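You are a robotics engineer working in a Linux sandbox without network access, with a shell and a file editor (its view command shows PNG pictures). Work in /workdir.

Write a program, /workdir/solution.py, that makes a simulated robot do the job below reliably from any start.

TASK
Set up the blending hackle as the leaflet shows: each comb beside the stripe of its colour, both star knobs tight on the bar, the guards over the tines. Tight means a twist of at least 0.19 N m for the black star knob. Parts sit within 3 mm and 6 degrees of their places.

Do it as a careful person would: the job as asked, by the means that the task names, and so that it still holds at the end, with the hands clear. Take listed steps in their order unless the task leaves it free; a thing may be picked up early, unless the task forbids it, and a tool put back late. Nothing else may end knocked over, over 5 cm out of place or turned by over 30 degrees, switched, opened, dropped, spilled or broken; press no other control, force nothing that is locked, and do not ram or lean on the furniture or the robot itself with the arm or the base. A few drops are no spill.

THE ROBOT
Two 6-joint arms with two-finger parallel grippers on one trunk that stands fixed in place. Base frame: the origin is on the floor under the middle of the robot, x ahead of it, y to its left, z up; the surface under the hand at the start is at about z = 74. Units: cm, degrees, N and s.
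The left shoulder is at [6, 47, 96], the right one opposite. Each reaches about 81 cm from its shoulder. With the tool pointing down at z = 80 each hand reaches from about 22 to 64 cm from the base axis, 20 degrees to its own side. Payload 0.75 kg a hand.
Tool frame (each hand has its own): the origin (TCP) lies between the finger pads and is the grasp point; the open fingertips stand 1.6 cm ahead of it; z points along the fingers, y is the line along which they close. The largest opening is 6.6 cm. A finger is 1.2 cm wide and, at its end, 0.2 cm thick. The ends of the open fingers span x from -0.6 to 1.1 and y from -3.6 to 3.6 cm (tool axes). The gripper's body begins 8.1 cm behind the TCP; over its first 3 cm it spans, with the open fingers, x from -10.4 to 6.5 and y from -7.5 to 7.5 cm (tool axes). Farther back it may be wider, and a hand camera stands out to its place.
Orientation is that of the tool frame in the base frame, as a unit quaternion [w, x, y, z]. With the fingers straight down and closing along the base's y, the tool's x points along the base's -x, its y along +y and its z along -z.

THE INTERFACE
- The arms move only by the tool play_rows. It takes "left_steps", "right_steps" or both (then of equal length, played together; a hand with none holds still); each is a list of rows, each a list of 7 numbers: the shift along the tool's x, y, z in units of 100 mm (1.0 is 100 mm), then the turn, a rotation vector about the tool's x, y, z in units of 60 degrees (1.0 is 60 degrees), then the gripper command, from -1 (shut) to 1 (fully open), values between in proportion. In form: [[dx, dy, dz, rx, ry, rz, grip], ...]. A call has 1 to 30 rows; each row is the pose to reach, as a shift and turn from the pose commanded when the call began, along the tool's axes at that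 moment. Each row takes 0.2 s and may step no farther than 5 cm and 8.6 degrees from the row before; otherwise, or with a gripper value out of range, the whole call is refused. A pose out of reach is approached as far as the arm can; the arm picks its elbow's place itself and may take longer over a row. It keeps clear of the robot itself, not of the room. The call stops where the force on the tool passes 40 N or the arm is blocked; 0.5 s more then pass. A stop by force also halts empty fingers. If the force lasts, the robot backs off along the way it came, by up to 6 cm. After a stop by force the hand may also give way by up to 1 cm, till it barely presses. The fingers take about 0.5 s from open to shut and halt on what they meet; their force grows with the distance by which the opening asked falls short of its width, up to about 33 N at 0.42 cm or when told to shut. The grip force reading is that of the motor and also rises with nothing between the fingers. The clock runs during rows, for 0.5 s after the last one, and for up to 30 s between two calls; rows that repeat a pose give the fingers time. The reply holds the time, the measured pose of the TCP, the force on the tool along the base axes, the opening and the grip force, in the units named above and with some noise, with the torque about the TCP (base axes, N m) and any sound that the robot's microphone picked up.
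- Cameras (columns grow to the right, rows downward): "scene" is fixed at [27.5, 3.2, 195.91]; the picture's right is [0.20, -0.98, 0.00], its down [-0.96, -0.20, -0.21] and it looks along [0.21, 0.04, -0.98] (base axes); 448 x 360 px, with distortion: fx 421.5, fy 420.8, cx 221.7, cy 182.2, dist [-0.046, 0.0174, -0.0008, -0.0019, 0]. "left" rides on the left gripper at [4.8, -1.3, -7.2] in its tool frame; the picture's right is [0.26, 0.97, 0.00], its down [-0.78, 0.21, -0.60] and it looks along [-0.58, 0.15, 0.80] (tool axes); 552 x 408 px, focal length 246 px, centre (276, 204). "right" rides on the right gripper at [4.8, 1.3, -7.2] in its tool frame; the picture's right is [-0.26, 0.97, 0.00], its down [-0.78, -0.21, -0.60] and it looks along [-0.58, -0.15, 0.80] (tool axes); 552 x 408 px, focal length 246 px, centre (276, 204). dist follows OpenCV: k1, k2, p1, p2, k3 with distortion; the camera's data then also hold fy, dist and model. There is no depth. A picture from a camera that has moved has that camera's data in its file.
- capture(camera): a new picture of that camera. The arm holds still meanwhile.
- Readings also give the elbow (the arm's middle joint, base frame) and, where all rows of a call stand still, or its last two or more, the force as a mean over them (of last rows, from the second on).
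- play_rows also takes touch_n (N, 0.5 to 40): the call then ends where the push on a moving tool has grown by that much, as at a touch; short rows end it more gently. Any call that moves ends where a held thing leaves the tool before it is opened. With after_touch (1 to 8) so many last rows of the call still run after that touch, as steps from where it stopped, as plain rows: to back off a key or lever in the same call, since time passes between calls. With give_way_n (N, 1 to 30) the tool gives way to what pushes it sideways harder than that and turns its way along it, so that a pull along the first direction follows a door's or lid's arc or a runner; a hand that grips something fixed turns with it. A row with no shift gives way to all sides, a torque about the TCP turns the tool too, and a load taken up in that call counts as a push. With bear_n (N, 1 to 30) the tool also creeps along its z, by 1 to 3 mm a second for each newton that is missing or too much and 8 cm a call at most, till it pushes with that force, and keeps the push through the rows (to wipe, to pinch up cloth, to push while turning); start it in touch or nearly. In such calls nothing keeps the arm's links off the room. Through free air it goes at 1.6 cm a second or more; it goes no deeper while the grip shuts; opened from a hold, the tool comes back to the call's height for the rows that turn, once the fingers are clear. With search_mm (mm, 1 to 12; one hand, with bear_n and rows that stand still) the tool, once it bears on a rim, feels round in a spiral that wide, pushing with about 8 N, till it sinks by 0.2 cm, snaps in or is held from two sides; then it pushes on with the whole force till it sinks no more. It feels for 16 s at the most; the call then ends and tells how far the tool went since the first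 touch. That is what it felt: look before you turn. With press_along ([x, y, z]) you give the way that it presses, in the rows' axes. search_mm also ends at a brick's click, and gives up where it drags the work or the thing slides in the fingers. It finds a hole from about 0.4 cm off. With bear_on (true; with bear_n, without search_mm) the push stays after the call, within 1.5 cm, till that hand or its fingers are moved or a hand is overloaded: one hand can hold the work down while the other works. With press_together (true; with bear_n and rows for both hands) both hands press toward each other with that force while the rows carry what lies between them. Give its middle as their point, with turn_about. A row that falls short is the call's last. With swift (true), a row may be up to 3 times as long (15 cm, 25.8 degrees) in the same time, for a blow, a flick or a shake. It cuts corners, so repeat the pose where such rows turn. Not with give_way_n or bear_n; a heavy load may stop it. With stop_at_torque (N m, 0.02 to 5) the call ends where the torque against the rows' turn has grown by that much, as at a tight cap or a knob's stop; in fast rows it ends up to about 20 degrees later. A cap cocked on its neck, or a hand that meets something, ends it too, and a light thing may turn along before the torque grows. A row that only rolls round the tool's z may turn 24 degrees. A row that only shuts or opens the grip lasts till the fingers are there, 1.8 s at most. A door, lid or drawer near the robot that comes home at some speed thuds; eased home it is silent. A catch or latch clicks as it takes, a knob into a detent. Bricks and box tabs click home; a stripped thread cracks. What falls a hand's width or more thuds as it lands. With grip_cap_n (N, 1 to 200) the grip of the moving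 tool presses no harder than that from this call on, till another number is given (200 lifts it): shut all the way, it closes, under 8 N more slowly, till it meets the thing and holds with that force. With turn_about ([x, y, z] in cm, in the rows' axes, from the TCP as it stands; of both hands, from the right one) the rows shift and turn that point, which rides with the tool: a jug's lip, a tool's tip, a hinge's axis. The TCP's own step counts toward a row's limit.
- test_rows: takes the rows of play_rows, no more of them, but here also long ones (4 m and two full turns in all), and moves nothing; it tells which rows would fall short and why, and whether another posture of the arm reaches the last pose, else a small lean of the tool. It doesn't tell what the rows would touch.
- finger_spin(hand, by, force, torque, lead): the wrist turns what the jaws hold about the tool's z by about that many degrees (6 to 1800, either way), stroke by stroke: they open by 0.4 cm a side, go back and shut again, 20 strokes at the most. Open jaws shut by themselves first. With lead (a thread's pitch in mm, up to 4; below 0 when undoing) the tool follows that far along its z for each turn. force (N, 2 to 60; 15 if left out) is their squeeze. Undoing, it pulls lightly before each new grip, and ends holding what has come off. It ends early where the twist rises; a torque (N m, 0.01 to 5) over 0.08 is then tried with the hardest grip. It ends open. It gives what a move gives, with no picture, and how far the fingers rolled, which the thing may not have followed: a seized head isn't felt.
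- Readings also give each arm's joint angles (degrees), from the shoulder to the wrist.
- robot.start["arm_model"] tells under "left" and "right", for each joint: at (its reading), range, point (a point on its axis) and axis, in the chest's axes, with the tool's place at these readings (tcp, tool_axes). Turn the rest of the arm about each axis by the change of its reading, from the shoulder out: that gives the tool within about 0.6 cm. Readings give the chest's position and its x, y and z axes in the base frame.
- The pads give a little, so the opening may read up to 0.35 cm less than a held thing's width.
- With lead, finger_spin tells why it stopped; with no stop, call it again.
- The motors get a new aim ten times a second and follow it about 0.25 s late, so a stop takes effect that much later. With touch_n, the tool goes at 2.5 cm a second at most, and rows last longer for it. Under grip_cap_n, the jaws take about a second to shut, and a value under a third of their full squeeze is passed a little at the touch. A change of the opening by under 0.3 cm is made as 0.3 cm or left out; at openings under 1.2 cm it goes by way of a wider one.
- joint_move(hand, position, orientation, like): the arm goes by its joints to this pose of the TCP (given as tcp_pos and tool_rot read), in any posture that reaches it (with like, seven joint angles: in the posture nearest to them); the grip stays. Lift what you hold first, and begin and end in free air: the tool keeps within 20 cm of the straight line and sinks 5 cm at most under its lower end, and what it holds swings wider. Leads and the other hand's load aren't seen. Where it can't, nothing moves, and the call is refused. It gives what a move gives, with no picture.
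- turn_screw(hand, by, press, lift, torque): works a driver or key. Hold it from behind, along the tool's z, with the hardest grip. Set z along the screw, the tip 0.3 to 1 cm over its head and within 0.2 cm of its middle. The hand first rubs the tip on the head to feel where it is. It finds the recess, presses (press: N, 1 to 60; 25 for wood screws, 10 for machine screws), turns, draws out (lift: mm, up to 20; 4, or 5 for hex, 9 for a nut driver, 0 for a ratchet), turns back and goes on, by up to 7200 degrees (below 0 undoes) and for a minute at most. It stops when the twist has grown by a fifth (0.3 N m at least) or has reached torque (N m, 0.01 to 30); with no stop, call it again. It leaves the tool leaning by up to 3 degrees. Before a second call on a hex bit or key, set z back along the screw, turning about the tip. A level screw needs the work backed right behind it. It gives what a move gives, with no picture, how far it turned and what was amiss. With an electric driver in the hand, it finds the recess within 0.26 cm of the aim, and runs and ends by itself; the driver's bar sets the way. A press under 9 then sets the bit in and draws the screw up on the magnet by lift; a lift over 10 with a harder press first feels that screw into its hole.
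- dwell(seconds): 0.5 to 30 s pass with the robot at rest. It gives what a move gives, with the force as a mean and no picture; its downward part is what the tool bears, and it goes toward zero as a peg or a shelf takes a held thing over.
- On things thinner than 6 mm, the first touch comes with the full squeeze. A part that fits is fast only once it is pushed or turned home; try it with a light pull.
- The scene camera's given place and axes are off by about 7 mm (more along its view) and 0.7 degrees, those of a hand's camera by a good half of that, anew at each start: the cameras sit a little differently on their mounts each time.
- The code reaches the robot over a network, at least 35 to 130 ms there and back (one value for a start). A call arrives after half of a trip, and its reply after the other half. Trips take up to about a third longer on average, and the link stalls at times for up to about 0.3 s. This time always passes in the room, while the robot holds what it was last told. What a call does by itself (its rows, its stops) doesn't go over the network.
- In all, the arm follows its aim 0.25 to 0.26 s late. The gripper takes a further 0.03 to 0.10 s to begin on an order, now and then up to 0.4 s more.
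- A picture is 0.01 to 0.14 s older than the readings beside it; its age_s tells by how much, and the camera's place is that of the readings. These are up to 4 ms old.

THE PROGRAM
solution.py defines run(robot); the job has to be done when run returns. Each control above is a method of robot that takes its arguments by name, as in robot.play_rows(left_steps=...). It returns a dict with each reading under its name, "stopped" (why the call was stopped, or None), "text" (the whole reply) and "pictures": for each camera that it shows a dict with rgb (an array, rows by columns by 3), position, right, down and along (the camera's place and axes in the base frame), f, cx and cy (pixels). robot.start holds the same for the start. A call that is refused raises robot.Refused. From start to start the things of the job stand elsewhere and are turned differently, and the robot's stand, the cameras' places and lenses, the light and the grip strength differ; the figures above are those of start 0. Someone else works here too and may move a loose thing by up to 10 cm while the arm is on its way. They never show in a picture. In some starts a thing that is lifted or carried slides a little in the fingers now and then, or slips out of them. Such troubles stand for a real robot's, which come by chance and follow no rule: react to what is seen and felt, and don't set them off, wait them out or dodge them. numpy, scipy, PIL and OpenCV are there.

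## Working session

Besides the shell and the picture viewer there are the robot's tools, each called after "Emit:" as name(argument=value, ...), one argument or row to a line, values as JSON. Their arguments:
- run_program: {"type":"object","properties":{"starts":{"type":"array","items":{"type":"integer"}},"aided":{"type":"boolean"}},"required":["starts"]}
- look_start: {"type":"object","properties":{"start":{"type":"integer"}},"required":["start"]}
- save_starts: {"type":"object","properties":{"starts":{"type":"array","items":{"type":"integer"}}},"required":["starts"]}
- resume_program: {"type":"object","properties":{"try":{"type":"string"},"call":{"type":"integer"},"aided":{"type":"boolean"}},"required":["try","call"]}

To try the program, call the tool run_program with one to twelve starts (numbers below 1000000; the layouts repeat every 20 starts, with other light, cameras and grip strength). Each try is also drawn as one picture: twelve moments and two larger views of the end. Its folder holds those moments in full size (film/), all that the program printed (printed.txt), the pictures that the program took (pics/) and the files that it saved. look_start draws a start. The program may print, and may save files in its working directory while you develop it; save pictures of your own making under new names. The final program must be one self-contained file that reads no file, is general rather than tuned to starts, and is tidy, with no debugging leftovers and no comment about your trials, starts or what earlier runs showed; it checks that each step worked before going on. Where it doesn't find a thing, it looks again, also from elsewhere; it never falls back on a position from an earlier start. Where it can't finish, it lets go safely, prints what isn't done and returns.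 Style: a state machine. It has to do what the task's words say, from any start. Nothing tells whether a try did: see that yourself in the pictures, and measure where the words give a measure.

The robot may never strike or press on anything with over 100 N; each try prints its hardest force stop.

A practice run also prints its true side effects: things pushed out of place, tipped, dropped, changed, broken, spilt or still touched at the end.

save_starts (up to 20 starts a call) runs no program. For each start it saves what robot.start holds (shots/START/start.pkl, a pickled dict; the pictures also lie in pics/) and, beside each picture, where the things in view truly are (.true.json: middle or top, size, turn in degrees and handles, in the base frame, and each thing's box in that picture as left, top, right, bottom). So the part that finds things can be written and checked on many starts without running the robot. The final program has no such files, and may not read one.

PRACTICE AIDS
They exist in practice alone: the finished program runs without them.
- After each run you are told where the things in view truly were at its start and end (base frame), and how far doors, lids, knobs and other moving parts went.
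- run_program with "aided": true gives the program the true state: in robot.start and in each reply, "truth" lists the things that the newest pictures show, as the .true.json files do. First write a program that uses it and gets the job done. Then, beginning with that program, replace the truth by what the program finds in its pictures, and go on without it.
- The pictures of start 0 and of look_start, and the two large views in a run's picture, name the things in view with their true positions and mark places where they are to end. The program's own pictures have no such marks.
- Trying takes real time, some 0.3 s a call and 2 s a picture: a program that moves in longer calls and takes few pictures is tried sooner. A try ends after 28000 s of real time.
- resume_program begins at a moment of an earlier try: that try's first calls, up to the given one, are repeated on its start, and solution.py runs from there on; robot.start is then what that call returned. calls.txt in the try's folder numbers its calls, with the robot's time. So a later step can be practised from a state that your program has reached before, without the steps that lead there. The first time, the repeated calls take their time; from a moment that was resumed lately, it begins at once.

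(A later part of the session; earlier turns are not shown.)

Emit:
run_program(
  starts=[500,501,502,503,504,505,506,507,510,514,517,518],
)

```text
start 500: the program ran to its end; ended at 1490 s after 859 calls; force stops 0; side effects: none; picture: runs/041_start500/film.png
truly, at the start (base frame, cm): hackle block middle [55.4, -0.4, 76.8], turned -6.0 degrees; fine blue comb middle [67.7, 37.7, 79.2], turned 63.0 degrees; fine blue comb middle [56.2, 35.3, 79.2], turned 127.0 degrees; fine blue comb middle [43.9, 28.5, 79.2], turned -96.0 degrees; fine blue comb middle [65.0, 26.8, 79.2], turned -91.0 degrees; coarse red comb middle [62.3, 35.0, 79.2], turned -95.0 degrees; coarse red comb middle [49.0, 38.6, 79.2], turned -115.0 degrees; coarse red comb middle [49.7, 28.7, 79.2], turned 145.0 degrees; coarse red comb middle [40.4, 36.9, 79.2], turned 72.0 degrees; clamp bar middle [53.8, -22.5, 75.9], turned -8.0 degrees; tine guard middle [53.0, -28.5, 76.6], turned -8.0 degrees; tine guard middle [51.6, -32.9, 76.6], turned -8.0 degrees; black star knob middle [37.7, -40.5, 75.5], turned 33.0 degrees; black star knob middle [43.0, -37.0, 75.5], turned -30.0 degrees; hackle comb tray middle [53.3, 35.5, 74.6], turned -93.0 degrees; hackle bar tray middle [52.6, -30.9, 74.6], turned -98.0 degrees
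truly, at the end (base frame, cm): hackle block middle [39.7, 1.0, 76.8], turned -91.0 degrees; fine blue comb middle [41.5, 3.3, 81.0], turned -91.0 degrees; fine blue comb middle [41.3, -1.3, 81.0], turned 89.0 degrees; fine blue comb middle [41.2, -5.8, 81.0], turned -91.0 degrees; fine blue comb middle [41.5, 7.7, 81.0], turned -91.0 degrees; coarse red comb middle [38.1, 7.8, 81.0], turned -91.0 degrees; coarse red comb middle [38.0, -1.2, 81.0], turned 89.0 degrees; coarse red comb middle [38.1, 3.2, 81.0], turned 88.0 degrees; coarse red comb middle [37.8, -5.7, 81.0], turned 88.0 degrees; clamp bar middle [39.7, 0.9, 78.2], turned 89.0 degrees; tine guard middle [38.0, 1.0, 85.0], turned 88.0 degrees; tine guard middle [41.4, 1.0, 85.0], turned 88.0 degrees; black star knob middle [39.4, -11.2, 79.7], turned -157.0 degrees; black star knob middle [40.0, 13.2, 79.7], turned -110.0 degrees; hackle bar tray middle [52.6, -30.9, 74.6], turned -98.0 degrees; hackle comb tray middle [53.3, 35.5, 74.6], turned -93.0 degrees
The hackle is set up.

start 501: the program ran to its end; ended at 1589 s after 852 calls; force stops 0; side effects: none; picture: runs/041_start501/film.png
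truly, at the start (base frame, cm): hackle block middle [45.2, 0.8, 76.8], turned -137.0 degrees; fine blue comb middle [54.6, 41.1, 79.2], turned 21.0 degrees; fine blue comb middle [48.9, 32.5, 79.2], turned -44.0 degrees; fine blue comb middle [30.5, 27.4, 79.2], turned -58.0 degrees; fine blue comb middle [56.2, 25.0, 79.2], turned 85.0 degrees; coarse red comb middle [54.5, 36.6, 79.2], turned -12.0 degrees; coarse red comb middle [39.3, 40.9, 79.2], turned -106.0 degrees; coarse red comb middle [36.6, 25.2, 79.2], turned 107.0 degrees; coarse red comb middle [30.2, 37.0, 79.2], turned 38.0 degrees; clamp bar middle [43.7, -24.5, 75.9], turned -7.0 degrees; tine guard middle [43.0, -30.5, 76.6], turned -7.0 degrees; tine guard middle [42.4, -36.0, 76.6], turned -7.0 degrees; black star knob middle [33.6, -38.9, 75.5], turned 44.0 degrees; black star knob middle [38.3, -41.3, 75.5], turned 30.0 degrees; hackle bar tray middle [42.7, -33.0, 74.6], turned -97.0 degrees; hackle comb tray middle [43.2, 33.7, 74.6], turned -86.0 degrees
truly, at the end (base frame, cm): hackle block middle [36.8, 1.6, 76.8], turned -107.0 degrees; fine blue comb middle [39.1, 3.2, 81.0], turned -107.0 degrees; fine blue comb middle [37.8, -1.1, 81.0], turned -107.0 degrees; fine blue comb middle [36.5, -5.4, 81.0], turned -107.0 degrees; fine blue comb middle [40.4, 7.5, 81.0], turned 73.0 degrees; coarse red comb middle [37.2, 8.5, 81.0], turned -107.0 degrees; coarse red comb middle [34.6, -0.1, 81.0], turned -107.0 degrees; coarse red comb middle [35.9, 4.3, 81.0], turned 73.0 degrees; coarse red comb middle [33.2, -4.4, 81.0], turned -107.0 degrees; clamp bar middle [36.8, 1.5, 78.2], turned 73.0 degrees; tine guard middle [35.2, 2.0, 85.0], turned 73.0 degrees; tine guard middle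 [38.4, 1.1, 85.0], turned 73.0 degrees; black star knob middle [40.4, 13.3, 79.7], turned -119.0 degrees; black star knob middle [33.3, -10.1, 79.7], turned 69.0 degrees; hackle bar tray middle [42.7, -33.0, 74.6], turned -97.0 degrees; hackle comb tray middle [43.2, 33.7, 74.6], turned -86.0 degrees
bar: the fingers can't get at the bar
tighten: something is in the left hand's way
The hackle is set up.

start 502: the program ran to its end; ended at 1572 s after 883 calls; force stops 1, the hardest at 40 N; side effects: none; picture: runs/041_start502/film.png
truly, at the start (base frame, cm): hackle block middle [54.4, 2.8, 76.8], turned -165.0 degrees; fine blue comb middle [63.6, 38.5, 79.2], turned 171.0 degrees; fine blue comb middle [57.7, 26.6, 79.2], turned 125.0 degrees; fine blue comb middle [50.0, 18.6, 79.2], turned -3.0 degrees; fine blue comb middle [67.4, 18.6, 79.2], turned -82.0 degrees; coarse red comb middle [64.0, 27.6, 79.2], turned -92.0 degrees; coarse red comb middle [55.6, 34.9, 79.2], turned -170.0 degrees; coarse red comb middle [62.6, 19.5, 79.2], turned -12.0 degrees; coarse red comb middle [50.6, 29.8, 79.2], turned -21.0 degrees; clamp bar middle [57.0, -26.8, 75.9], turned -13.0 degrees; tine guard middle [62.7, -32.0, 76.5], turned 170.0 degrees; tine guard middle [54.4, -38.0, 76.6], turned -13.0 degrees; black star knob middle [40.4, -39.8, 75.5], turned -103.0 degrees; black star knob middle [58.0, -43.8, 75.5], turned -23.0 degrees; hackle bar tray middle [55.1, -35.1, 74.6], turned -103.0 degrees
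truly, at the end (base frame, cm): hackle block middle [42.2, -2.3, 76.8], turned -87.0 degrees; fine blue comb middle [43.7, 0.0, 81.0], turned 93.0 degrees; fine blue comb middle [43.9, -4.4, 81.0], turned 93.0 degrees; fine blue comb middle [44.2, -8.9, 81.0], turned -87.0 degrees; coarse red comb middle [40.3, -0.1, 81.0], turned -87.0 degrees; coarse red comb middle [40.6, -4.6, 81.0], turned 93.0 degrees; coarse red comb middle [40.1, 4.4, 81.0], turned -87.0 degrees; coarse red comb middle [40.8, -9.0, 81.0], turned -87.0 degrees; clamp bar middle [42.1, -2.3, 78.2], turned 93.0 degrees; tine guard middle [40.4, -2.4, 85.0], turned -87.0 degrees; tine guard middle [43.8, -2.2, 85.0], turned 93.0 degrees; black star knob middle [41.5, 9.9, 79.7], turned 147.0 degrees; black star knob middle [42.8, -14.4, 79.7], turned 53.0 degrees; hackle comb tray middle [53.2, 26.9, 74.6], turned -87.0 degrees; hackle bar tray middle [55.1, -35.1, 74.6], turned -103.0 degrees
guard: the right arm was stopped: stopped in row 5 (right hand): the held thing left the tool; the commanded pose is now the measured one
The hackle is set up.

start 503: the program ran to its end; ended at 1517 s after 848 calls; force stops 0; side effects: none; picture: runs/041_start503/film.png
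truly, at the start (base frame, cm): hackle block middle [52.0, 1.2, 76.8], turned -85.0 degrees; fine blue comb middle [55.2, 37.1, 79.2], turned -17.0 degrees; fine blue comb middle [45.3, 33.7, 79.2], turned -66.0 degrees; fine blue comb middle [33.8, 32.9, 79.2], turned -41.0 degrees; fine blue comb middle [53.7, 26.3, 79.2], turned 175.0 degrees; coarse red comb middle [54.5, 32.7, 79.2], turned 154.0 degrees; coarse red comb middle [51.3, 42.0, 79.2], turned 1.0 degrees; coarse red comb middle [44.1, 27.8, 79.2], turned -67.0 degrees; coarse red comb middle [36.4, 37.8, 79.2], turned 77.0 degrees; clamp bar middle [50.7, -24.8, 75.9], turned 2.0 degrees; tine guard middle [50.9, -30.8, 76.6], turned 2.0 degrees; tine guard middle [51.0, -36.3, 76.6], turned 2.0 degrees; black star knob middle [35.8, -42.4, 75.5], turned 25.0 degrees; black star knob middle [52.4, -40.8, 75.5], turned -4.0 degrees
truly, at the end (base frame, cm): hackle block middle [41.5, 0.9, 76.8], turned -91.0 degrees; fine blue comb middle [43.3, 3.1, 81.0], turned -91.0 degrees; fine blue comb middle [43.1, -6.0, 81.0], turned -91.0 degrees; fine blue comb middle [43.2, -1.5, 81.0], turned -91.0 degrees; fine blue comb middle [43.4, 7.5, 81.0], turned 89.0 degrees; coarse red comb middle [40.0, 7.6, 81.0], turned 88.0 degrees; coarse red comb middle [39.8, 3.2, 81.0], turned -92.0 degrees; coarse red comb middle [39.8, -1.3, 81.0], turned -92.0 degrees; coarse red comb middle [39.7, -5.8, 81.0], turned 89.0 degrees; clamp bar middle [41.5, 0.8, 78.2], turned 89.0 degrees; tine guard middle [39.8, 0.9, 85.0], turned 88.0 degrees; tine guard middle [43.2, 0.9, 85.0], turned 89.0 degrees; black star knob middle [41.8, 13.1, 79.7], turned -58.0 degrees; black star knob middle [41.2, -11.3, 79.7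], turned -2.0 degrees; hackle comb tray middle [48.2, 34.5, 74.6], turned -100.0 degrees; hackle bar tray middle [51.1, -33.2, 74.6], turned -88.0 degrees
The hackle is set up.

start 504: the program ran to its end; ended at 1517 s after 823 calls; force stops 0; side effects: none; picture: runs/041_start504/film.png
truly, at the start (base frame, cm): hackle block middle [51.9, 5.6, 76.8], turned -14.0 degrees; fine blue comb middle [55.2, 42.9, 79.2], turned -180.0 degrees; fine blue comb middle [50.8, 35.3, 79.2], turned -119.0 degrees; fine blue comb middle [32.5, 29.4, 79.2], turned 96.0 degrees; fine blue comb middle [60.4, 24.7, 79.2], turned -18.0 degrees; coarse red comb middle [59.1, 29.9, 79.2], turned -44.0 degrees; coarse red comb middle [40.7, 40.0, 79.2], turned -163.0 degrees; coarse red comb middle [41.6, 24.5, 79.2], turned 84.0 degrees; coarse red comb middle [35.0, 35.3, 79.2], turned 89.0 degrees; clamp bar middle [52.6, -23.1, 75.9], turned 11.0 degrees; tine guard middle [49.2, -31.1, 76.6], turned -6.0 degrees; tine guard middle [43.5, -35.9, 76.5], turned 178.0 degrees; black star knob middle [34.4, -47.6, 75.3], turned -178.0 degrees; black star knob middle [45.5, -42.7, 75.5], turned -156.0 degrees; hackle comb tray middle [46.7, 32.0, 74.6], turned -93.0 degrees
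truly, at the end (base frame, cm): hackle block middle [37.3, -0.7, 76.8], turned -82.0 degrees; fine blue comb middle [39.3, -2.7, 81.0], turned 98.0 degrees; fine blue comb middle [39.9, -7.1, 81.0], turned 98.0 degrees; fine blue comb middle [38.1, 6.2, 81.0], turned -82.0 degrees; coarse red comb middle [34.7, 5.7, 81.0], turned -82.0 degrees; coarse red comb middle [35.9, -3.1, 81.0], turned 98.0 degrees; coarse red comb middle [35.3, 1.3, 81.0], turned 98.0 degrees; coarse red comb middle [36.6, -7.6, 81.0], turned 97.0 degrees; clamp bar middle [37.4, -0.7, 78.2], turned 98.0 degrees; tine guard middle [35.6, -1.0, 85.0], turned 98.0 degrees; tine guard middle [39.0, -0.5, 85.0], turned -82.0 degrees; black star knob middle [39.0, -12.8, 79.7], turned -145.0 degrees; black star knob middle [35.6, 11.4, 79.7], turned 177.0 degrees; hackle comb tray middle [46.7, 32.0, 74.6], turned -93.0 degrees; hackle bar tray middle [49.0, -33.6, 74.6], turned -97.0 degrees
knob: the knob lies otherwise than it seemed
stage: the knob lies otherwise than it seemed
The hackle is set up.

start 505: the program ran to its end; ended at 1531 s after 808 calls; force stops 0; side effects: none; picture: runs/041_start505/film.png
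truly, at the start (base frame, cm): hackle block middle [53.7, -2.6, 76.8], turned -175.0 degrees; fine blue comb middle [58.6, 42.0, 79.2], turned -163.0 degrees; fine blue comb middle [52.6, 32.1, 79.2], turned 109.0 degrees; fine blue comb middle [36.8, 24.7, 79.2], turned 14.0 degrees; fine blue comb middle [60.8, 23.5, 79.2], turned -12.0 degrees; coarse red comb middle [62.0, 33.9, 79.2], turned -103.0 degrees; coarse red comb middle [49.7, 40.6, 79.2], turned -96.0 degrees; coarse red comb middle [47.3, 25.8, 79.2], turned -100.0 degrees; coarse red comb middle [43.8, 30.0, 79.2], turned -63.0 degrees; clamp bar middle [48.3, -27.7, 75.9], turned -1.0 degrees; tine guard middle [48.2, -33.7, 76.6], turned -1.0 degrees; tine guard middle [48.1, -39.2, 76.6], turned -1.0 degrees; black star knob middle [34.9, -40.8, 75.5], turned 125.0 degrees; black star knob middle [43.9, -43.2, 75.5], turned 34.0 degrees; hackle comb tray middle [48.5, 33.2, 74.6], turned -99.0 degrees; hackle bar tray middle [48.1, -36.2, 74.6], turned -91.0 degrees
truly, at the end (base frame, cm): hackle block middle [37.9, 0.3, 76.8], turned -103.0 degrees; fine blue comb middle [40.1, 2.1, 81.0], turned 77.0 degrees; fine blue comb middle [39.1, -2.3, 81.0], turned 77.0 degrees; fine blue comb middle [38.1, -6.6, 81.0], turned -103.0 degrees; fine blue comb middle [41.2, 6.5, 81.0], turned -103.0 degrees; coarse red comb middle [37.9, 7.2, 81.0], turned -103.0 degrees; coarse red comb middle [35.8, -1.4, 81.0], turned -103.0 degrees; coarse red comb middle [36.8, 2.9, 81.0], turned -103.0 degrees; coarse red comb middle [34.7, -5.9, 81.0], turned -103.0 degrees; clamp bar middle [38.0, 0.4, 78.2], turned 77.0 degrees; tine guard middle [36.3, 0.7, 85.0], turned 76.0 degrees; tine guard middle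 [39.6, -0.2, 85.0], turned 76.0 degrees; black star knob middle [40.7, 12.2, 79.7], turned -64.0 degrees; black star knob middle [35.2, -11.6, 79.7], turned 27.0 degrees; hackle bar tray middle [48.1, -36.2, 74.6], turned -91.0 degrees; hackle comb tray middle [48.5, 33.2, 74.6], turned -99.0 degrees
The hackle is set up.

start 506: the program ran to its end; ended at 1443 s after 811 calls; force stops 0; side effects: none; picture: runs/041_start506/film.png
truly, at the start (base frame, cm): hackle block middle [46.6, -3.1, 76.8], turned -148.0 degrees; fine blue comb middle [53.3, 36.3, 79.2], turned 31.0 degrees; fine blue comb middle [43.1, 33.5, 79.2], turned -99.0 degrees; fine blue comb middle [39.4, 30.8, 79.2], turned -103.0 degrees; fine blue comb middle [53.4, 25.8, 79.2], turned -121.0 degrees; coarse red comb middle [54.6, 31.1, 79.2], turned -38.0 degrees; coarse red comb middle [47.5, 43.4, 79.2], turned 27.0 degrees; coarse red comb middle [44.6, 24.4, 79.2], turned 173.0 degrees; coarse red comb middle [28.9, 35.8, 79.2], turned 114.0 degrees; clamp bar middle [51.2, -26.3, 75.9], turned -16.0 degrees; tine guard middle [45.1, -32.0, 76.6], turned -9.0 degrees; tine guard middle [44.3, -37.5, 76.6], turned -9.0 degrees; black star knob middle [37.5, -45.0, 75.5], turned -47.0 degrees; black star knob middle [42.4, -43.3, 75.5], turned -99.0 degrees; hackle comb tray middle [43.1, 33.5, 74.6], turned -100.0 degrees; hackle bar tray middle [44.7, -34.5, 74.6], turned -99.0 degrees
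truly, at the end (base frame, cm): hackle block middle [36.5, 1.3, 76.8], turned -109.0 degrees; fine blue comb middle [38.9, 2.9, 81.0], turned -108.0 degrees; fine blue comb middle [37.5, -1.4, 81.0], turned -108.0 degrees; fine blue comb middle [36.0, -5.7, 81.0], turned 72.0 degrees; fine blue comb middle [40.3, 7.1, 81.0], turned -108.0 degrees; coarse red comb middle [37.1, 8.2, 81.0], turned -108.0 degrees; coarse red comb middle [34.2, -0.4, 81.0], turned -108.0 degrees; coarse red comb middle [35.7, 4.0, 81.0], turned 72.0 degrees; coarse red comb middle [32.8, -4.6, 81.0], turned 72.0 degrees; clamp bar middle [36.6, 1.3, 78.2], turned 71.0 degrees; tine guard middle [34.9, 1.8, 85.0], turned 72.0 degrees; tine guard middle [38.2, 0.7, 85.0], turned 71.0 degrees; black star knob middle [40.4, 12.8, 79.7], turned 119.0 degrees; black star knob middle [32.7, -10.3, 79.7], turned -53.0 degrees; hackle comb tray middle [43.1, 33.5, 74.6], turned -100.0 degrees; hackle bar tray middle [44.7, -34.5, 74.6], turned -99.0 degrees
The hackle is set up.

start 507: the program ran to its end; ended at 1086 s after 628 calls; force stops 0; side effects: none; picture: runs/041_start507/film.png
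truly, at the start (base frame, cm): hackle block middle [51.4, 6.8, 76.8], turned 168.0 degrees; fine blue comb middle [56.8, 44.2, 79.2], turned -3.0 degrees; fine blue comb middle [53.0, 32.8, 79.2], turned -138.0 degrees; fine blue comb middle [36.5, 26.0, 79.2], turned -49.0 degrees; fine blue comb middle [61.8, 28.0, 79.2], turned 60.0 degrees; coarse red comb middle [55.9, 38.0, 79.2], turned 31.0 degrees; coarse red comb middle [49.8, 41.5, 79.2], turned 12.0 degrees; coarse red comb middle [46.3, 29.1, 79.2], turned -2.0 degrees; coarse red comb middle [43.1, 38.8, 79.2], turned -1.0 degrees; clamp bar middle [49.1, -12.9, 74.6], turned 156.0 degrees; tine guard middle [47.7, -32.1, 76.6], turned -1.0 degrees; tine guard middle [47.6, -37.6, 76.6], turned -1.0 degrees; black star knob middle [34.3, -39.5, 75.5], turned 114.0 degrees; black star knob middle [41.8, -41.4, 75.5], turned 102.0 degrees; hackle comb tray middle [47.7, 35.1, 74.6], turned -95.0 degrees; hackle bar tray middle [47.7, -34.6, 74.6], turned -91.0 degrees
truly, at the end (base frame, cm): hackle block middle [39.8, -4.0, 76.8], turned 100.0 degrees; fine blue comb middle [37.8, -2.1, 81.0], turned -80.0 degrees; fine blue comb middle [38.5, -6.6, 81.0], turned 100.0 degrees; fine blue comb middle [39.3, -11.0, 81.0], turned -80.0 degrees; fine blue comb middle [37.0, 2.4, 81.0], turned -79.0 degrees; coarse red comb middle [40.3, 2.9, 81.0], turned -81.0 degrees; coarse red comb middle [41.1, -1.6, 81.0], turned -80.0 degrees; coarse red comb middle [42.7, -10.4, 81.0], turned -80.0 degrees; coarse red comb middle [41.9, -5.9, 81.0], turned -79.0 degrees; clamp bar middle [39.9, -3.9, 80.3], turned -79.0 degrees; tine guard middle [47.7, -32.0, 76.6], turned -1.0 degrees; tine guard middle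 [47.6, -37.6, 76.6], turned -1.0 degrees; black star knob middle [41.8, -41.4, 75.5], turned 102.0 degrees; hackle comb tray middle [47.7, 35.1, 74.6], turned -95.0 degrees; hackle bar tray middle [47.7, -34.6, 74.6], turned -91.0 degrees; hackle leaflet middle [81.3, 3.7, 87.3], turned -86.0 degrees
bar: something is in the right hand's way
bar: the block is not where it was
survey: the block is not where it was
bar: the block is not where it was
bar: the block is not where it was
bar: something is in the left hand's way
comb: the blue comb is not where it was
bar: the fingers can't get at the bar
comb: the blue comb is not where it was
bar: the fingers can't get at the bar

start 510: the program ran to its end; ended at 2127 s after 1103 calls; force stops 0; side effects: none; picture: runs/041_start510/film.png
truly, at the start (base frame, cm): hackle block middle [56.8, -4.6, 76.8], turned 20.0 degrees; fine blue comb middle [58.3, 41.0, 79.2], turned -96.0 degrees; fine blue comb middle [51.2, 29.1, 79.2], turned -96.0 degrees; fine blue comb middle [39.5, 25.7, 79.2], turned 141.0 degrees; fine blue comb middle [63.1, 21.8, 79.2], turned -32.0 degrees; coarse red comb middle [66.1, 36.4, 79.2], turned 95.0 degrees; coarse red comb middle [48.0, 41.2, 79.2], turned 172.0 degrees; coarse red comb middle [55.5, 23.8, 79.2], turned -88.0 degrees; coarse red comb middle [39.2, 31.1, 79.2], turned -143.0 degrees; clamp bar middle [54.6, -24.2, 75.9], turned -5.0 degrees; tine guard middle [54.2, -30.2, 76.6], turned -5.0 degrees; tine guard middle [53.7, -35.6, 76.6], turned -5.0 degrees; black star knob middle [47.2, -46.4, 75.1], turned -12.0 degrees; black star knob middle [59.5, -43.4, 75.5], turned 128.0 degrees; hackle comb tray middle [51.7, 32.0, 74.6], turned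 -93.0 degrees; hackle bar tray middle [54.0, -32.7, 74.6], turned -95.0 degrees
truly, at the end (base frame, cm): hackle block middle [40.0, -1.1, 76.8], turned -85.0 degrees; fine blue comb middle [41.6, 1.3, 81.0], turned -85.0 degrees; fine blue comb middle [42.3, -7.7, 81.0], turned -85.0 degrees; fine blue comb middle [41.9, -3.2, 81.0], turned 95.0 degrees; fine blue comb middle [41.2, 5.7, 81.0], turned -85.0 degrees; coarse red comb middle [37.8, 5.5, 81.0], turned 95.0 degrees; coarse red comb middle [38.5, -3.5, 81.0], turned 95.0 degrees; coarse red comb middle [38.2, 1.0, 81.0], turned -85.0 degrees; coarse red comb middle [38.8, -8.0, 81.0], turned 94.0 degrees; clamp bar middle [40.0, -1.2, 78.2], turned 95.0 degrees; tine guard middle [38.4, -1.4, 85.0], turned 95.0 degrees; tine guard middle [41.7, -1.0, 85.0], turned 95.0 degrees; black star knob middle [39.0, 11.0, 79.7], turned 57.0 degrees; black star knob middle [41.0, -13.3, 79.7], turned -89.0 degrees; hackle comb tray middle [51.7, 32.0, 74.6], turned -93.0 degrees; hackle bar tray middle [54.0, -32.6, 74.6], turned -95.0 degrees
stage: the knob is not where it was
stage: the knob is not where it was
bar: the fingers did not get the bar
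bar: something is in the left hand's way
bar: something is in the left hand's way
stage: the knob is not where it was
stage: the knob lies otherwise than it seemed
The hackle is set up.

start 514: the program ran to its end; ended at 1639 s after 936 calls; force stops 1, the hardest at 46 N; side effects: none; picture: runs/041_start514/film.png
truly, at the start (base frame, cm): hackle block middle [45.4, -8.6, 76.8], turned -45.0 degrees; fine blue comb middle [48.1, 33.9, 79.2], turned -120.0 degrees; fine blue comb middle [37.5, 24.7, 79.2], turned -76.0 degrees; fine blue comb middle [32.3, 14.8, 79.2], turned -55.0 degrees; fine blue comb middle [47.4, 16.2, 79.2], turned 6.0 degrees; coarse red comb middle [48.6, 21.1, 79.2], turned -78.0 degrees; coarse red comb middle [38.6, 33.3, 79.2], turned -176.0 degrees; coarse red comb middle [41.8, 18.8, 79.2], turned -34.0 degrees; coarse red comb middle [32.6, 31.4, 79.2], turned 169.0 degrees; clamp bar middle [44.9, -31.3, 75.9], turned 5.0 degrees; tine guard middle [47.1, -38.8, 76.6], turned 8.0 degrees; tine guard middle [45.9, -42.7, 76.6], turned 5.0 degrees; black star knob middle [34.2, -47.8, 75.5], turned -120.0 degrees; black star knob middle [53.0, -49.9, 75.5], turned -39.0 degrees; hackle comb tray middle [42.9, 24.3, 74.6], turned -88.0 degrees; hackle bar tray middle [45.6, -39.7, 74.6], turned -85.0 degrees
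truly, at the end (base frame, cm): hackle block middle [35.7, -5.6, 76.8], turned -94.0 degrees; fine blue comb middle [37.6, -3.5, 81.0], turned 86.0 degrees; fine blue comb middle [37.0, -12.5, 81.0], turned -94.0 degrees; fine blue comb middle [37.3, -8.0, 81.0], turned -94.0 degrees; coarse red comb middle [34.5, 1.2, 81.0], turned -94.0 degrees; coarse red comb middle [33.8, -7.8, 81.0], turned 86.0 degrees; coarse red comb middle [34.2, -3.3, 81.0], turned -94.0 degrees; coarse red comb middle [33.5, -12.3, 81.0], turned 86.0 degrees; clamp bar middle [35.7, -5.6, 78.2], turned 86.0 degrees; tine guard middle [34.0, -5.4, 85.0], turned 86.0 degrees; tine guard middle [37.4, -5.8, 85.0], turned 86.0 degrees; black star knob middle [36.5, 6.5, 79.7], turned 166.0 degrees; black star knob middle [34.9, -17.8, 79.7], turned 104.0 degrees; hackle bar tray middle [45.6, -39.7, 74.6], turned -85.0 degrees; hackle comb tray middle [42.9, 24.3, 74.6], turned -88.0 degrees
stage: the knob lies otherwise than it seemed
stage: the knob lies otherwise than it seemed
stage: the left arm was stopped: stopped in row 1 (left hand): the force on the tool passed its limit at 46 N (the readings are from after the stop); the commanded pose is now the measured one
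The hackle is set up.

start 517: the program ran to its end; ended at 1969 s after 1232 calls; force stops 0; side effects: none; picture: runs/041_start517/film.png
truly, at the start (base frame, cm): hackle block middle [53.4, -10.8, 76.8], turned 49.0 degrees; fine blue comb middle [68.4, 33.3, 79.2], turned -82.0 degrees; fine blue comb middle [53.4, 26.2, 79.2], turned -86.0 degrees; fine blue comb middle [50.4, 19.3, 79.2], turned -108.0 degrees; fine blue comb middle [66.4, 22.8, 79.2], turned -58.0 degrees; coarse red comb middle [60.0, 27.2, 79.2], turned 115.0 degrees; coarse red comb middle [56.9, 33.7, 79.2], turned 14.0 degrees; coarse red comb middle [57.2, 18.3, 79.2], turned -86.0 degrees; coarse red comb middle [47.6, 28.5, 79.2], turned 66.0 degrees; clamp bar middle [57.5, -35.4, 75.9], turned 178.0 degrees; tine guard middle [54.3, -42.4, 76.6], turned -11.0 degrees; tine guard middle [49.3, -46.7, 76.4], turned -23.0 degrees; black star knob middle [36.9, -50.8, 75.5], turned 19.0 degrees; hackle comb tray middle [53.4, 26.2, 74.6], turned -87.0 degrees; hackle bar tray middle [53.8, -44.9, 74.6], turned -101.0 degrees
truly, at the end (base frame, cm): hackle block middle [39.2, -4.6, 76.8], turned 90.0 degrees; fine blue comb middle [37.5, -2.4, 81.0], turned -90.0 degrees; fine blue comb middle [37.5, -11.3, 81.0], turned -90.0 degrees; fine blue comb middle [37.4, -6.8, 81.0], turned -90.0 degrees; fine blue comb middle [37.4, 2.1, 81.0], turned -89.0 degrees; coarse red comb middle [40.9, -2.3, 81.0], turned 90.0 degrees; coarse red comb middle [40.9, -6.8, 81.0], turned -90.0 degrees; coarse red comb middle [40.9, -11.3, 81.0], turned -90.0 degrees; clamp bar middle [39.2, -4.5, 78.2], turned -90.0 degrees; tine guard middle [37.4, -4.7, 85.0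], turned 90.0 degrees; tine guard middle [40.9, -4.6, 85.0], turned 91.0 degrees; black star knob middle [39.1, 7.6, 79.7], turned 3.0 degrees; black star knob middle [39.2, -16.8, 79.7], turned -76.0 degrees; hackle comb tray middle [53.6, 26.2, 74.6], turned -87.0 degrees; hackle bar tray middle [53.9, -44.9, 74.6], turned -101.0 degrees
comb: the red comb does not go into its place
comb: the red comb does not go into its place
The hackle is set up.

start 518: the program ran to its end; ended at 1482 s after 824 calls; force stops 1, the hardest at 40 N; side effects: none; picture: runs/041_start518/film.png
truly, at the start (base frame, cm): hackle block middle [51.3, 4.1, 76.8], turned -21.0 degrees; fine blue comb middle [66.6, 39.7, 79.2], turned 105.0 degrees; fine blue comb middle [53.3, 31.9, 79.2], turned -90.0 degrees; fine blue comb middle [41.9, 21.4, 79.2], turned 149.0 degrees; fine blue comb middle [58.5, 23.5, 79.2], turned 96.0 degrees; coarse red comb middle [59.9, 28.9, 79.2], turned 2.0 degrees; coarse red comb middle [56.4, 37.3, 79.2], turned 69.0 degrees; coarse red comb middle [53.2, 24.4, 79.2], turned -92.0 degrees; coarse red comb middle [42.1, 32.7, 79.2], turned 111.0 degrees; clamp bar middle [53.2, -24.0, 75.9], turned 0.0 degrees; tine guard middle [53.2, -30.0, 76.6], turned 0.0 degrees; tine guard middle [57.3, -35.8, 76.4], turned 163.0 degrees; black star knob middle [39.1, -37.4, 75.5], turned 66.0 degrees; hackle comb tray middle [53.3, 31.9, 74.6], turned -91.0 degrees; hackle bar tray middle [53.2, -32.5, 74.6], turned -90.0 degrees
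truly, at the end (base frame, cm): hackle block middle [40.2, -2.9, 76.8], turned -83.0 degrees; fine blue comb middle [41.1, 4.0, 81.0], turned 97.0 degrees; fine blue comb middle [42.8, -9.4, 81.0], turned 97.0 degrees; coarse red comb middle [37.7, 3.6, 81.0], turned -83.0 degrees; coarse red comb middle [38.8, -5.4, 81.0], turned -84.0 degrees; coarse red comb middle [38.3, -0.9, 81.0], turned -83.0 degrees; coarse red comb middle [39.3, -9.8, 81.0], turned 97.0 degrees; clamp bar middle [40.3, -3.0, 78.2], turned 97.0 degrees; tine guard middle [41.9, -2.7, 85.0], turned 98.0 degrees; tine guard middle [38.5, -3.0, 85.0], turned -83.0 degrees; black star knob middle [38.8, 9.2, 79.7], turned -7.0 degrees; black star knob middle [41.7, -15.0, 79.7], turned 121.0 degrees; hackle comb tray middle [53.3, 31.9, 74.6], turned -91.0 degrees; hackle bar tray middle [53.2, -32.5, 74.6], turned -90.0 degrees
The hackle is set up.
```

```bash
cd /workdir; awk '/=== BAR/{f=1} f' runs/041_start507/log.txt | grep -v "see_tray\|^      \|spot\|askew" | sed 's/  */ /g; s/surprise 0//' | cut -c1-170 | awk '/=== SURVEY/{s=1} /=== CHOOSE/{s=0} !s || /===|!!!/' | head -110
```

```text
=== BAR #280 t468 real 514
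 #281 t472 l rows 14 tip [ 28.84 34.96 105.93] miss [-0.16 -0.04 -0.07] lean 10 w 6.61 F [5.9, -3.4, 2.1] 
 #282 t475 r rows 16 tip [ 46.42 -54.44 78.58] miss [-0.05 -0.15 0. ] lean 16 w 4.03 F [0.2, 0.3, 3.2] 
 sight #283r share 0.99 n 87 bar [ 47.78 -54.57 75.3 ] yaw 0 tilt 0 off [ 0.07 -0.31 -0.05 -0.01 -0.01 0.05]
 #284 grip r 3.7 -> 3.64 0.1
 #285 t478 r rows 7 tip [ 47.65 -54.38 74.16] miss [-0.14 0.18 -0.03] lean 16 w 3.64 F [-7.2, 2.5, 9.0] 
 #286 grip r 0.0 -> 2.24 32.1
 #287 t481 r rows 5 tip [ 47.63 -54.65 76.95] miss [-0.03 0.08 -0.22] lean 16 w 2.24 F [3.9, -0.6, -7.8] 
 see_held #288r share 0.95 n 77 bar moved [ 0.02 0.01 0. 0.15 -0.18 -0.42]
!!! bar: something is in the right hand's way
=== RECOVER #291 t492 real 534
 #293 t499 r rows 33 tip [ 47.55 -54.19 76.23] miss [-0.09 0.39 0.56] lean 16 w 2.24 F [-0.2, 0.6, 2.9] 
 see_held #294r share 0.97 n 83 bar moved [ 0.01 -0.01 -0.03 -0.05 -8.46 0.3 ]
 #295 t502 r rows 8 tip [ 47.42 -54.41 74.11] miss [-0.07 0.14 0.03] lean 8 w 2.24 F [-9.5, 1.3, 3.8] push [-6.36 0.62 8.44] twist 0.03
 #296 grip r 3.7 -> 3.64 0.0
 #297 t504 r rows 5 tip [ 47.49 -54.24 77.36] miss [ 0. 0.15 -0.2 ] lean 8 w 3.64 F [-0.9, 0.4, -6.3] 
=== SURVEY #297 t504 real 546
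=== CHOOSE #324 t546 real 592
=== BAR #324 t546 real 593
 #325 t559 r rows 24 tip [ 46.3 -53.93 79.01] miss [0.16 0.09 0. ] lean 16 w 3.99 F [1.6, 0.0, 3.1] 
 sight #326r share 1.00 n 87 bar [ 47.62 -54.41 75.22] yaw -0 tilt 1 off [ 0.23 -0.4 -0.56 -0.44 -0.33 -0.22]
 #327 grip r 3.7 -> 3.71 0.0
 #328 t562 r rows 7 tip [ 47.36 -54.36 74.19] miss [-0.26 0.07 0. ] lean 16 w 3.71 F [-4.1, -0.3, 5.2] 
 #329 grip r 0.0 -> 2.24 31.8
 #330 t565 r rows 5 tip [ 47.16 -53.99 76.74] miss [-0.22 0.14 -0.43] lean 15 w 2.24 F [0.2, 1.1, -8.5] 
 see_held #331r share 0.96 n 77 bar moved [ 0.03 0.01 0.11 0.06 0.73 -0.33]
 #333 t573 r rows 35 tip [49.58 -3.28 75.48] miss [ 0.33 -0.18 -0.06] lean 16 w 2.24 F [-3.5, -3.3, 1.9] 
 see_held #334r share 0.98 n 80 bar moved [ 0.18 -0.03 -0.05 -0.19 0.3 -0.08]
 #335 t575 r rows 4 tip [49.39 -3.39 74.08] miss [ 0.16 -0.12 0.03] lean 16 w 2.24 F [-3.1, -3.2, 5.5] push [ 0.24 0.72 -0.15] twist 0.00
 #336 grip r 3.7 -> 3.64 0.0
 #337 t577 r rows 5 tip [49.76 -3.12 77.81] miss [0.24 0.25 0.2 ] lean 16 w 3.64 F [15.3, 13.6, -4.9] 
=== CHOOSE #337 t577 real 619
=== BAR #337 t577 real 619
 #338 t582 r rows 13 tip [ 51.63 -15.28 78.35] miss [ 0.06 -0.23 0.11] lean 22 w 4.06 F [2.3, 1.0, 2.9] 
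 #338 t582 l rows 17 tip [47.01 9.25 78.18] miss [-0.07 0.14 0.02] lean 22 w 3.99 F [1.1, -0.9, 3.2] 
 sight #339r share 0.98 n 160 bar [49.33 -3.19 75.14] yaw 100 tilt 0 off [-0.21 0.05 0.06 0.07 -0.21 -0.24]
 sight #340l share 0.85 n 131 bar [51.72 -4.08 74.62] yaw 100 tilt 4 off [-1.52 -2.13 -0.47 -2.99 1.51 -0.87]
 #341 grip r 3.7 -> 3.64 0.0
 #341 grip l 3.7 -> 3.71 0.0
 #342 t586 r rows 7 tip [ 51.03 -13.81 74.13] miss [-0.19 -0.19 -0.09] lean 22 w 3.6 F [-11.3, -6.5, 5.3] 
 #342 t586 l rows 8 tip [49.92 6.46 74.32] miss [-0.09 0.12 -0.01] lean 24 w 3.71 F [-9.6, 7.8, 5.7] 
 #343 grip r 0.0 -> 2.24 32.2
 #343 grip l 0.0 -> 2.27 32.2
 #344 t588 r rows 5 tip [ 51.2 -13.73 76.75] miss [ 0.04 0.02 -0.38] lean 22 w 2.24 F [7.7, 3.8, -7.7] 
 #344 t588 l rows 5 tip [49.72 6.4 76.7 ] miss [-0.2 -0.02 -0.59] lean 23 w 2.27 F [5.0, -4.4, -8.0] 
 see_held #345r share 0.95 n 165 bar moved [ 0.06 -0.14 -0.08 -0.49 0.37 -0.81]
 see_held #346l share 0.84 n 162 bar moved [ 0.68 0.1 0.75 2.51 -0.75 -0.75]
 #347 t592 l rows 13 tip [37.29 7.25 88.43] miss [0.53 0.27 0.31] lean 23 w 2.24 F [10.0, -10.4, -2.3] 
 #347 t592 r rows 12 tip [ 39.92 -12.69 88.18] miss [-0.61 0.72 0.06] lean 22 w 2.24 F [8.4, 9.7, -2.5] 
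 see_held #348l share 0.92 n 177 bar moved [ 0.69 -0. 0.59 2.1 -1.7 -0.02]
 see_block #348l share 0.00 n 0 NONE
 aim #348l MISS None
!!! bar: the block is not where it was
=== RECOVER #348 t592 real 642
 #349 t597 l rows 12 tip [47.88 6.54 75.97] miss [ 0.31 -0.06 0.24] lean 24 w 2.27 F [5.6, -3.0, 1.5] 
 #349 t597 r rows 13 tip [ 50.52 -13.43 75.74] miss [-0.74 0.35 0.1 ] lean 23 w 2.27 F [-0.4, 3.1, 4.2] 
 see_held #350l share 0.88 n 179 bar moved [ 0.66 -0.31 0.61 1.45 -1.57 1.65]
 see_held #351r share 0.94 n 162 bar moved [ 0.07 0.17 -0.1 -1.92 0.41 0.81]
 #352 t600 l rows 5 tip [48.17 6.72 74.34] miss [0.63 0.08 0.25] lean 24 w 2.27 F [-4.1, 3.6, 2.0] push [-0.75 -0.64 0.77] twist 0.52
 #352 t600 r rows 5 tip [ 50.76 -13.24 74.19] miss [-0.48 0.56 0.18] lean 22 w 2.27 F [-17.7, -4.7, 6.1] push [ 4.57 1.57 -1.63] twist 0.41
 #353 grip l 3.7 -> 3.64 0.0
 #353 grip r 3.7 -> 3.64 0.0
=== SURVEY #355 t604 real 657
!!! survey: the block is not where it was
=== RECOVER #384 t654 real 699
=== SURVEY #384 t654 real 699
=== CHOOSE #411 t697 real 745
=== BAR #411 t697 real 745
 #412 t708 r rows 11 tip [ 51.38 -14.65 78.54] miss [ 0.18 -0.08 -0.01] lean 22 w 3.95 F [-4.3, -2.2, 3.3] 
 #412 t708 l rows 17 tip [45.74 9.71 78.46] miss [ 0.33 0.41 -0.09] lean 22 w 3.95 F [1.9, -0.3, 2.6] 
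 sight #413r share 0.98 n 160 bar [48.52 -2.72 75.11] yaw 104 tilt 1 off [-0.13 -0.19 -0.31 -0.64 -0.02 0.12]
 sight #414l share 0.86 n 133 bar [50.64 -3.54 74.87] yaw 103 tilt 5 off [-1.43 -2.06 -0.56 -4.89 1.04 -0.42]
 #415 grip r 3.7 -> 3.67 0.1
 #415 grip l 3.7 -> 3.67 0.1
 #416 t712 r rows 7 tip [ 50.93 -12.99 74.17] miss [-0.12 0.03 -0.07] lean 22 w 3.67 F [-11.7, -6.7, 4.2] 
 #416 t712 l rows 8 tip [48.19 6.77 74.41] miss [-0.13 -0.02 0.02] lean 23 w 3.67 F [-7.1, 7.9, 5.8] 
 #417 grip r 0.0 -> 2.24 32.2
 #417 grip l 0.0 -> 2.31 32.7
 #418 t714 r rows 5 tip [ 51.01 -13.05 76.91] miss [ 0.02 -0.07 -0.27] lean 22 w 2.24 F [5.3, 3.1, -6.0] 
 #418 t714 l rows 5 tip [48.07 6.63 76.83] miss [-0.14 -0.13 -0.54] lean 23 w 2.27 F [2.1, -1.7, -6.9] 
 see_held #419r share 0.97 n 182 bar moved [-0. -0.09 0.01 1.14 0.28 -0.49]
 see_held #420l share 0.92 n 176 bar moved [ 0.47 0.09 0.59 3.74 0.07 -0.54]
 #421 t718 l rows 12 tip [37.2 7.49 88.52] miss [0.48 0.33 0.4 ] lean 23 w 2.27 F [10.4, -9.6, -3.4] 
 #421 t718 r rows 12 tip [ 39.8 -12.38 88.18] miss [-0.68 0.77 0.06] lean 23 w 2.24 F [8.1, 9.2, -3.5] 
 see_held #422l share 0.87 n 167 bar moved [ 0.46 -0.09 0.37 2.17 -1.13 0.55]
 see_block #422l share 0.96 n 25 NONE
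 aim #422l MISS None
!!! bar: the block is not where it was
=== RECOVER #422 t718 real 767
 #423 t723 l rows 12 tip [46.53 7.11 75.97] miss [ 0.37 -0. 0.23] lean 23 w 2.24 F [5.3, -3.8, 1.2] 
 #423 t723 r rows 13 tip [ 50.35 -12.42 75.92] miss [-0.71 0.53 0.3 ] lean 23 w 2.24 F [-2.0, 4.0, 2.8] 
 see_held #424l share 0.88 n 181 bar moved [ 0.43 -0.25 0.47 0.75 -0.43 1.36]
 see_held #425r share 0.91 n 154 bar moved [-0.03 0.2 -0.13 -0.43 1.18 0.92]
 #426 t726 l rows 5 tip [46.91 7.31 74.56] miss [0.8 0.17 0.45] lean 23 w 2.24 F [1.8, 0.8, 3.7] push [-4.11 2.17 2.1 ] twist 0.32
 #426 t726 r rows 5 tip [ 50.55 -12.25 74.21] miss [-0.5 0.66 0.27] lean 24 w 2.27 F [-18.5, -5.5, 11.4] push [ 3.57 0.71 -2.94] twist 0.44
 #427 grip l 3.7 -> 3.53 0.1
 #427 grip r 3.7 -> 3.64 0.0
=== SURVEY #429 t730 real 784
=== CHOOSE #454 t768 real 827
=== BAR #454 t768 real 827
 #455 t780 r rows 15 tip [ 51.58 -13.86 78.73] miss [0.17 0.16 0.21] lean 22 w 3.95 F [1.2, 0.4, 3.2] 
 #455 t780 l rows 17 tip [44.27 9.67 78.61] miss [-0.08 0.16 0.08] lean 22 w 3.95 F [-0.6, 1.4, 2.9] 
 sight #456r share 0.98 n 159 bar [47.97 -2.19 75.16] yaw 107 tilt 0 off [ 0.04 -0.11 -0.24 -0.45 -0.02 0.12]
 sight #457l share 0.85 n 131 bar [50.32 -3.13 74.73] yaw 106 tilt 4 off [-1.53 -2.09 -0.67 -3.37 1.69 -0.7 ]
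 #458 grip r 3.7 -> 3.67 0.0
 #458 grip l 3.7 -> 3.64 0.1
 #459 t784 r rows 7 tip [ 51.14 -12.28 74.31] miss [0.1 0.05 0.08] lean 22 w 3.67 F [-2.4, -0.9, 2.9] 
 #459 t784 l rows 9 tip [47.82 7.06 74.54] miss [0.35 0.01 0.19] lean 24 w 3.64 F [-0.3, 1.7, 5.6] 
 #460 grip r 0.0 -> 2.24 32.0
 #460 grip l 0.0 -> 2.27 32.0
```

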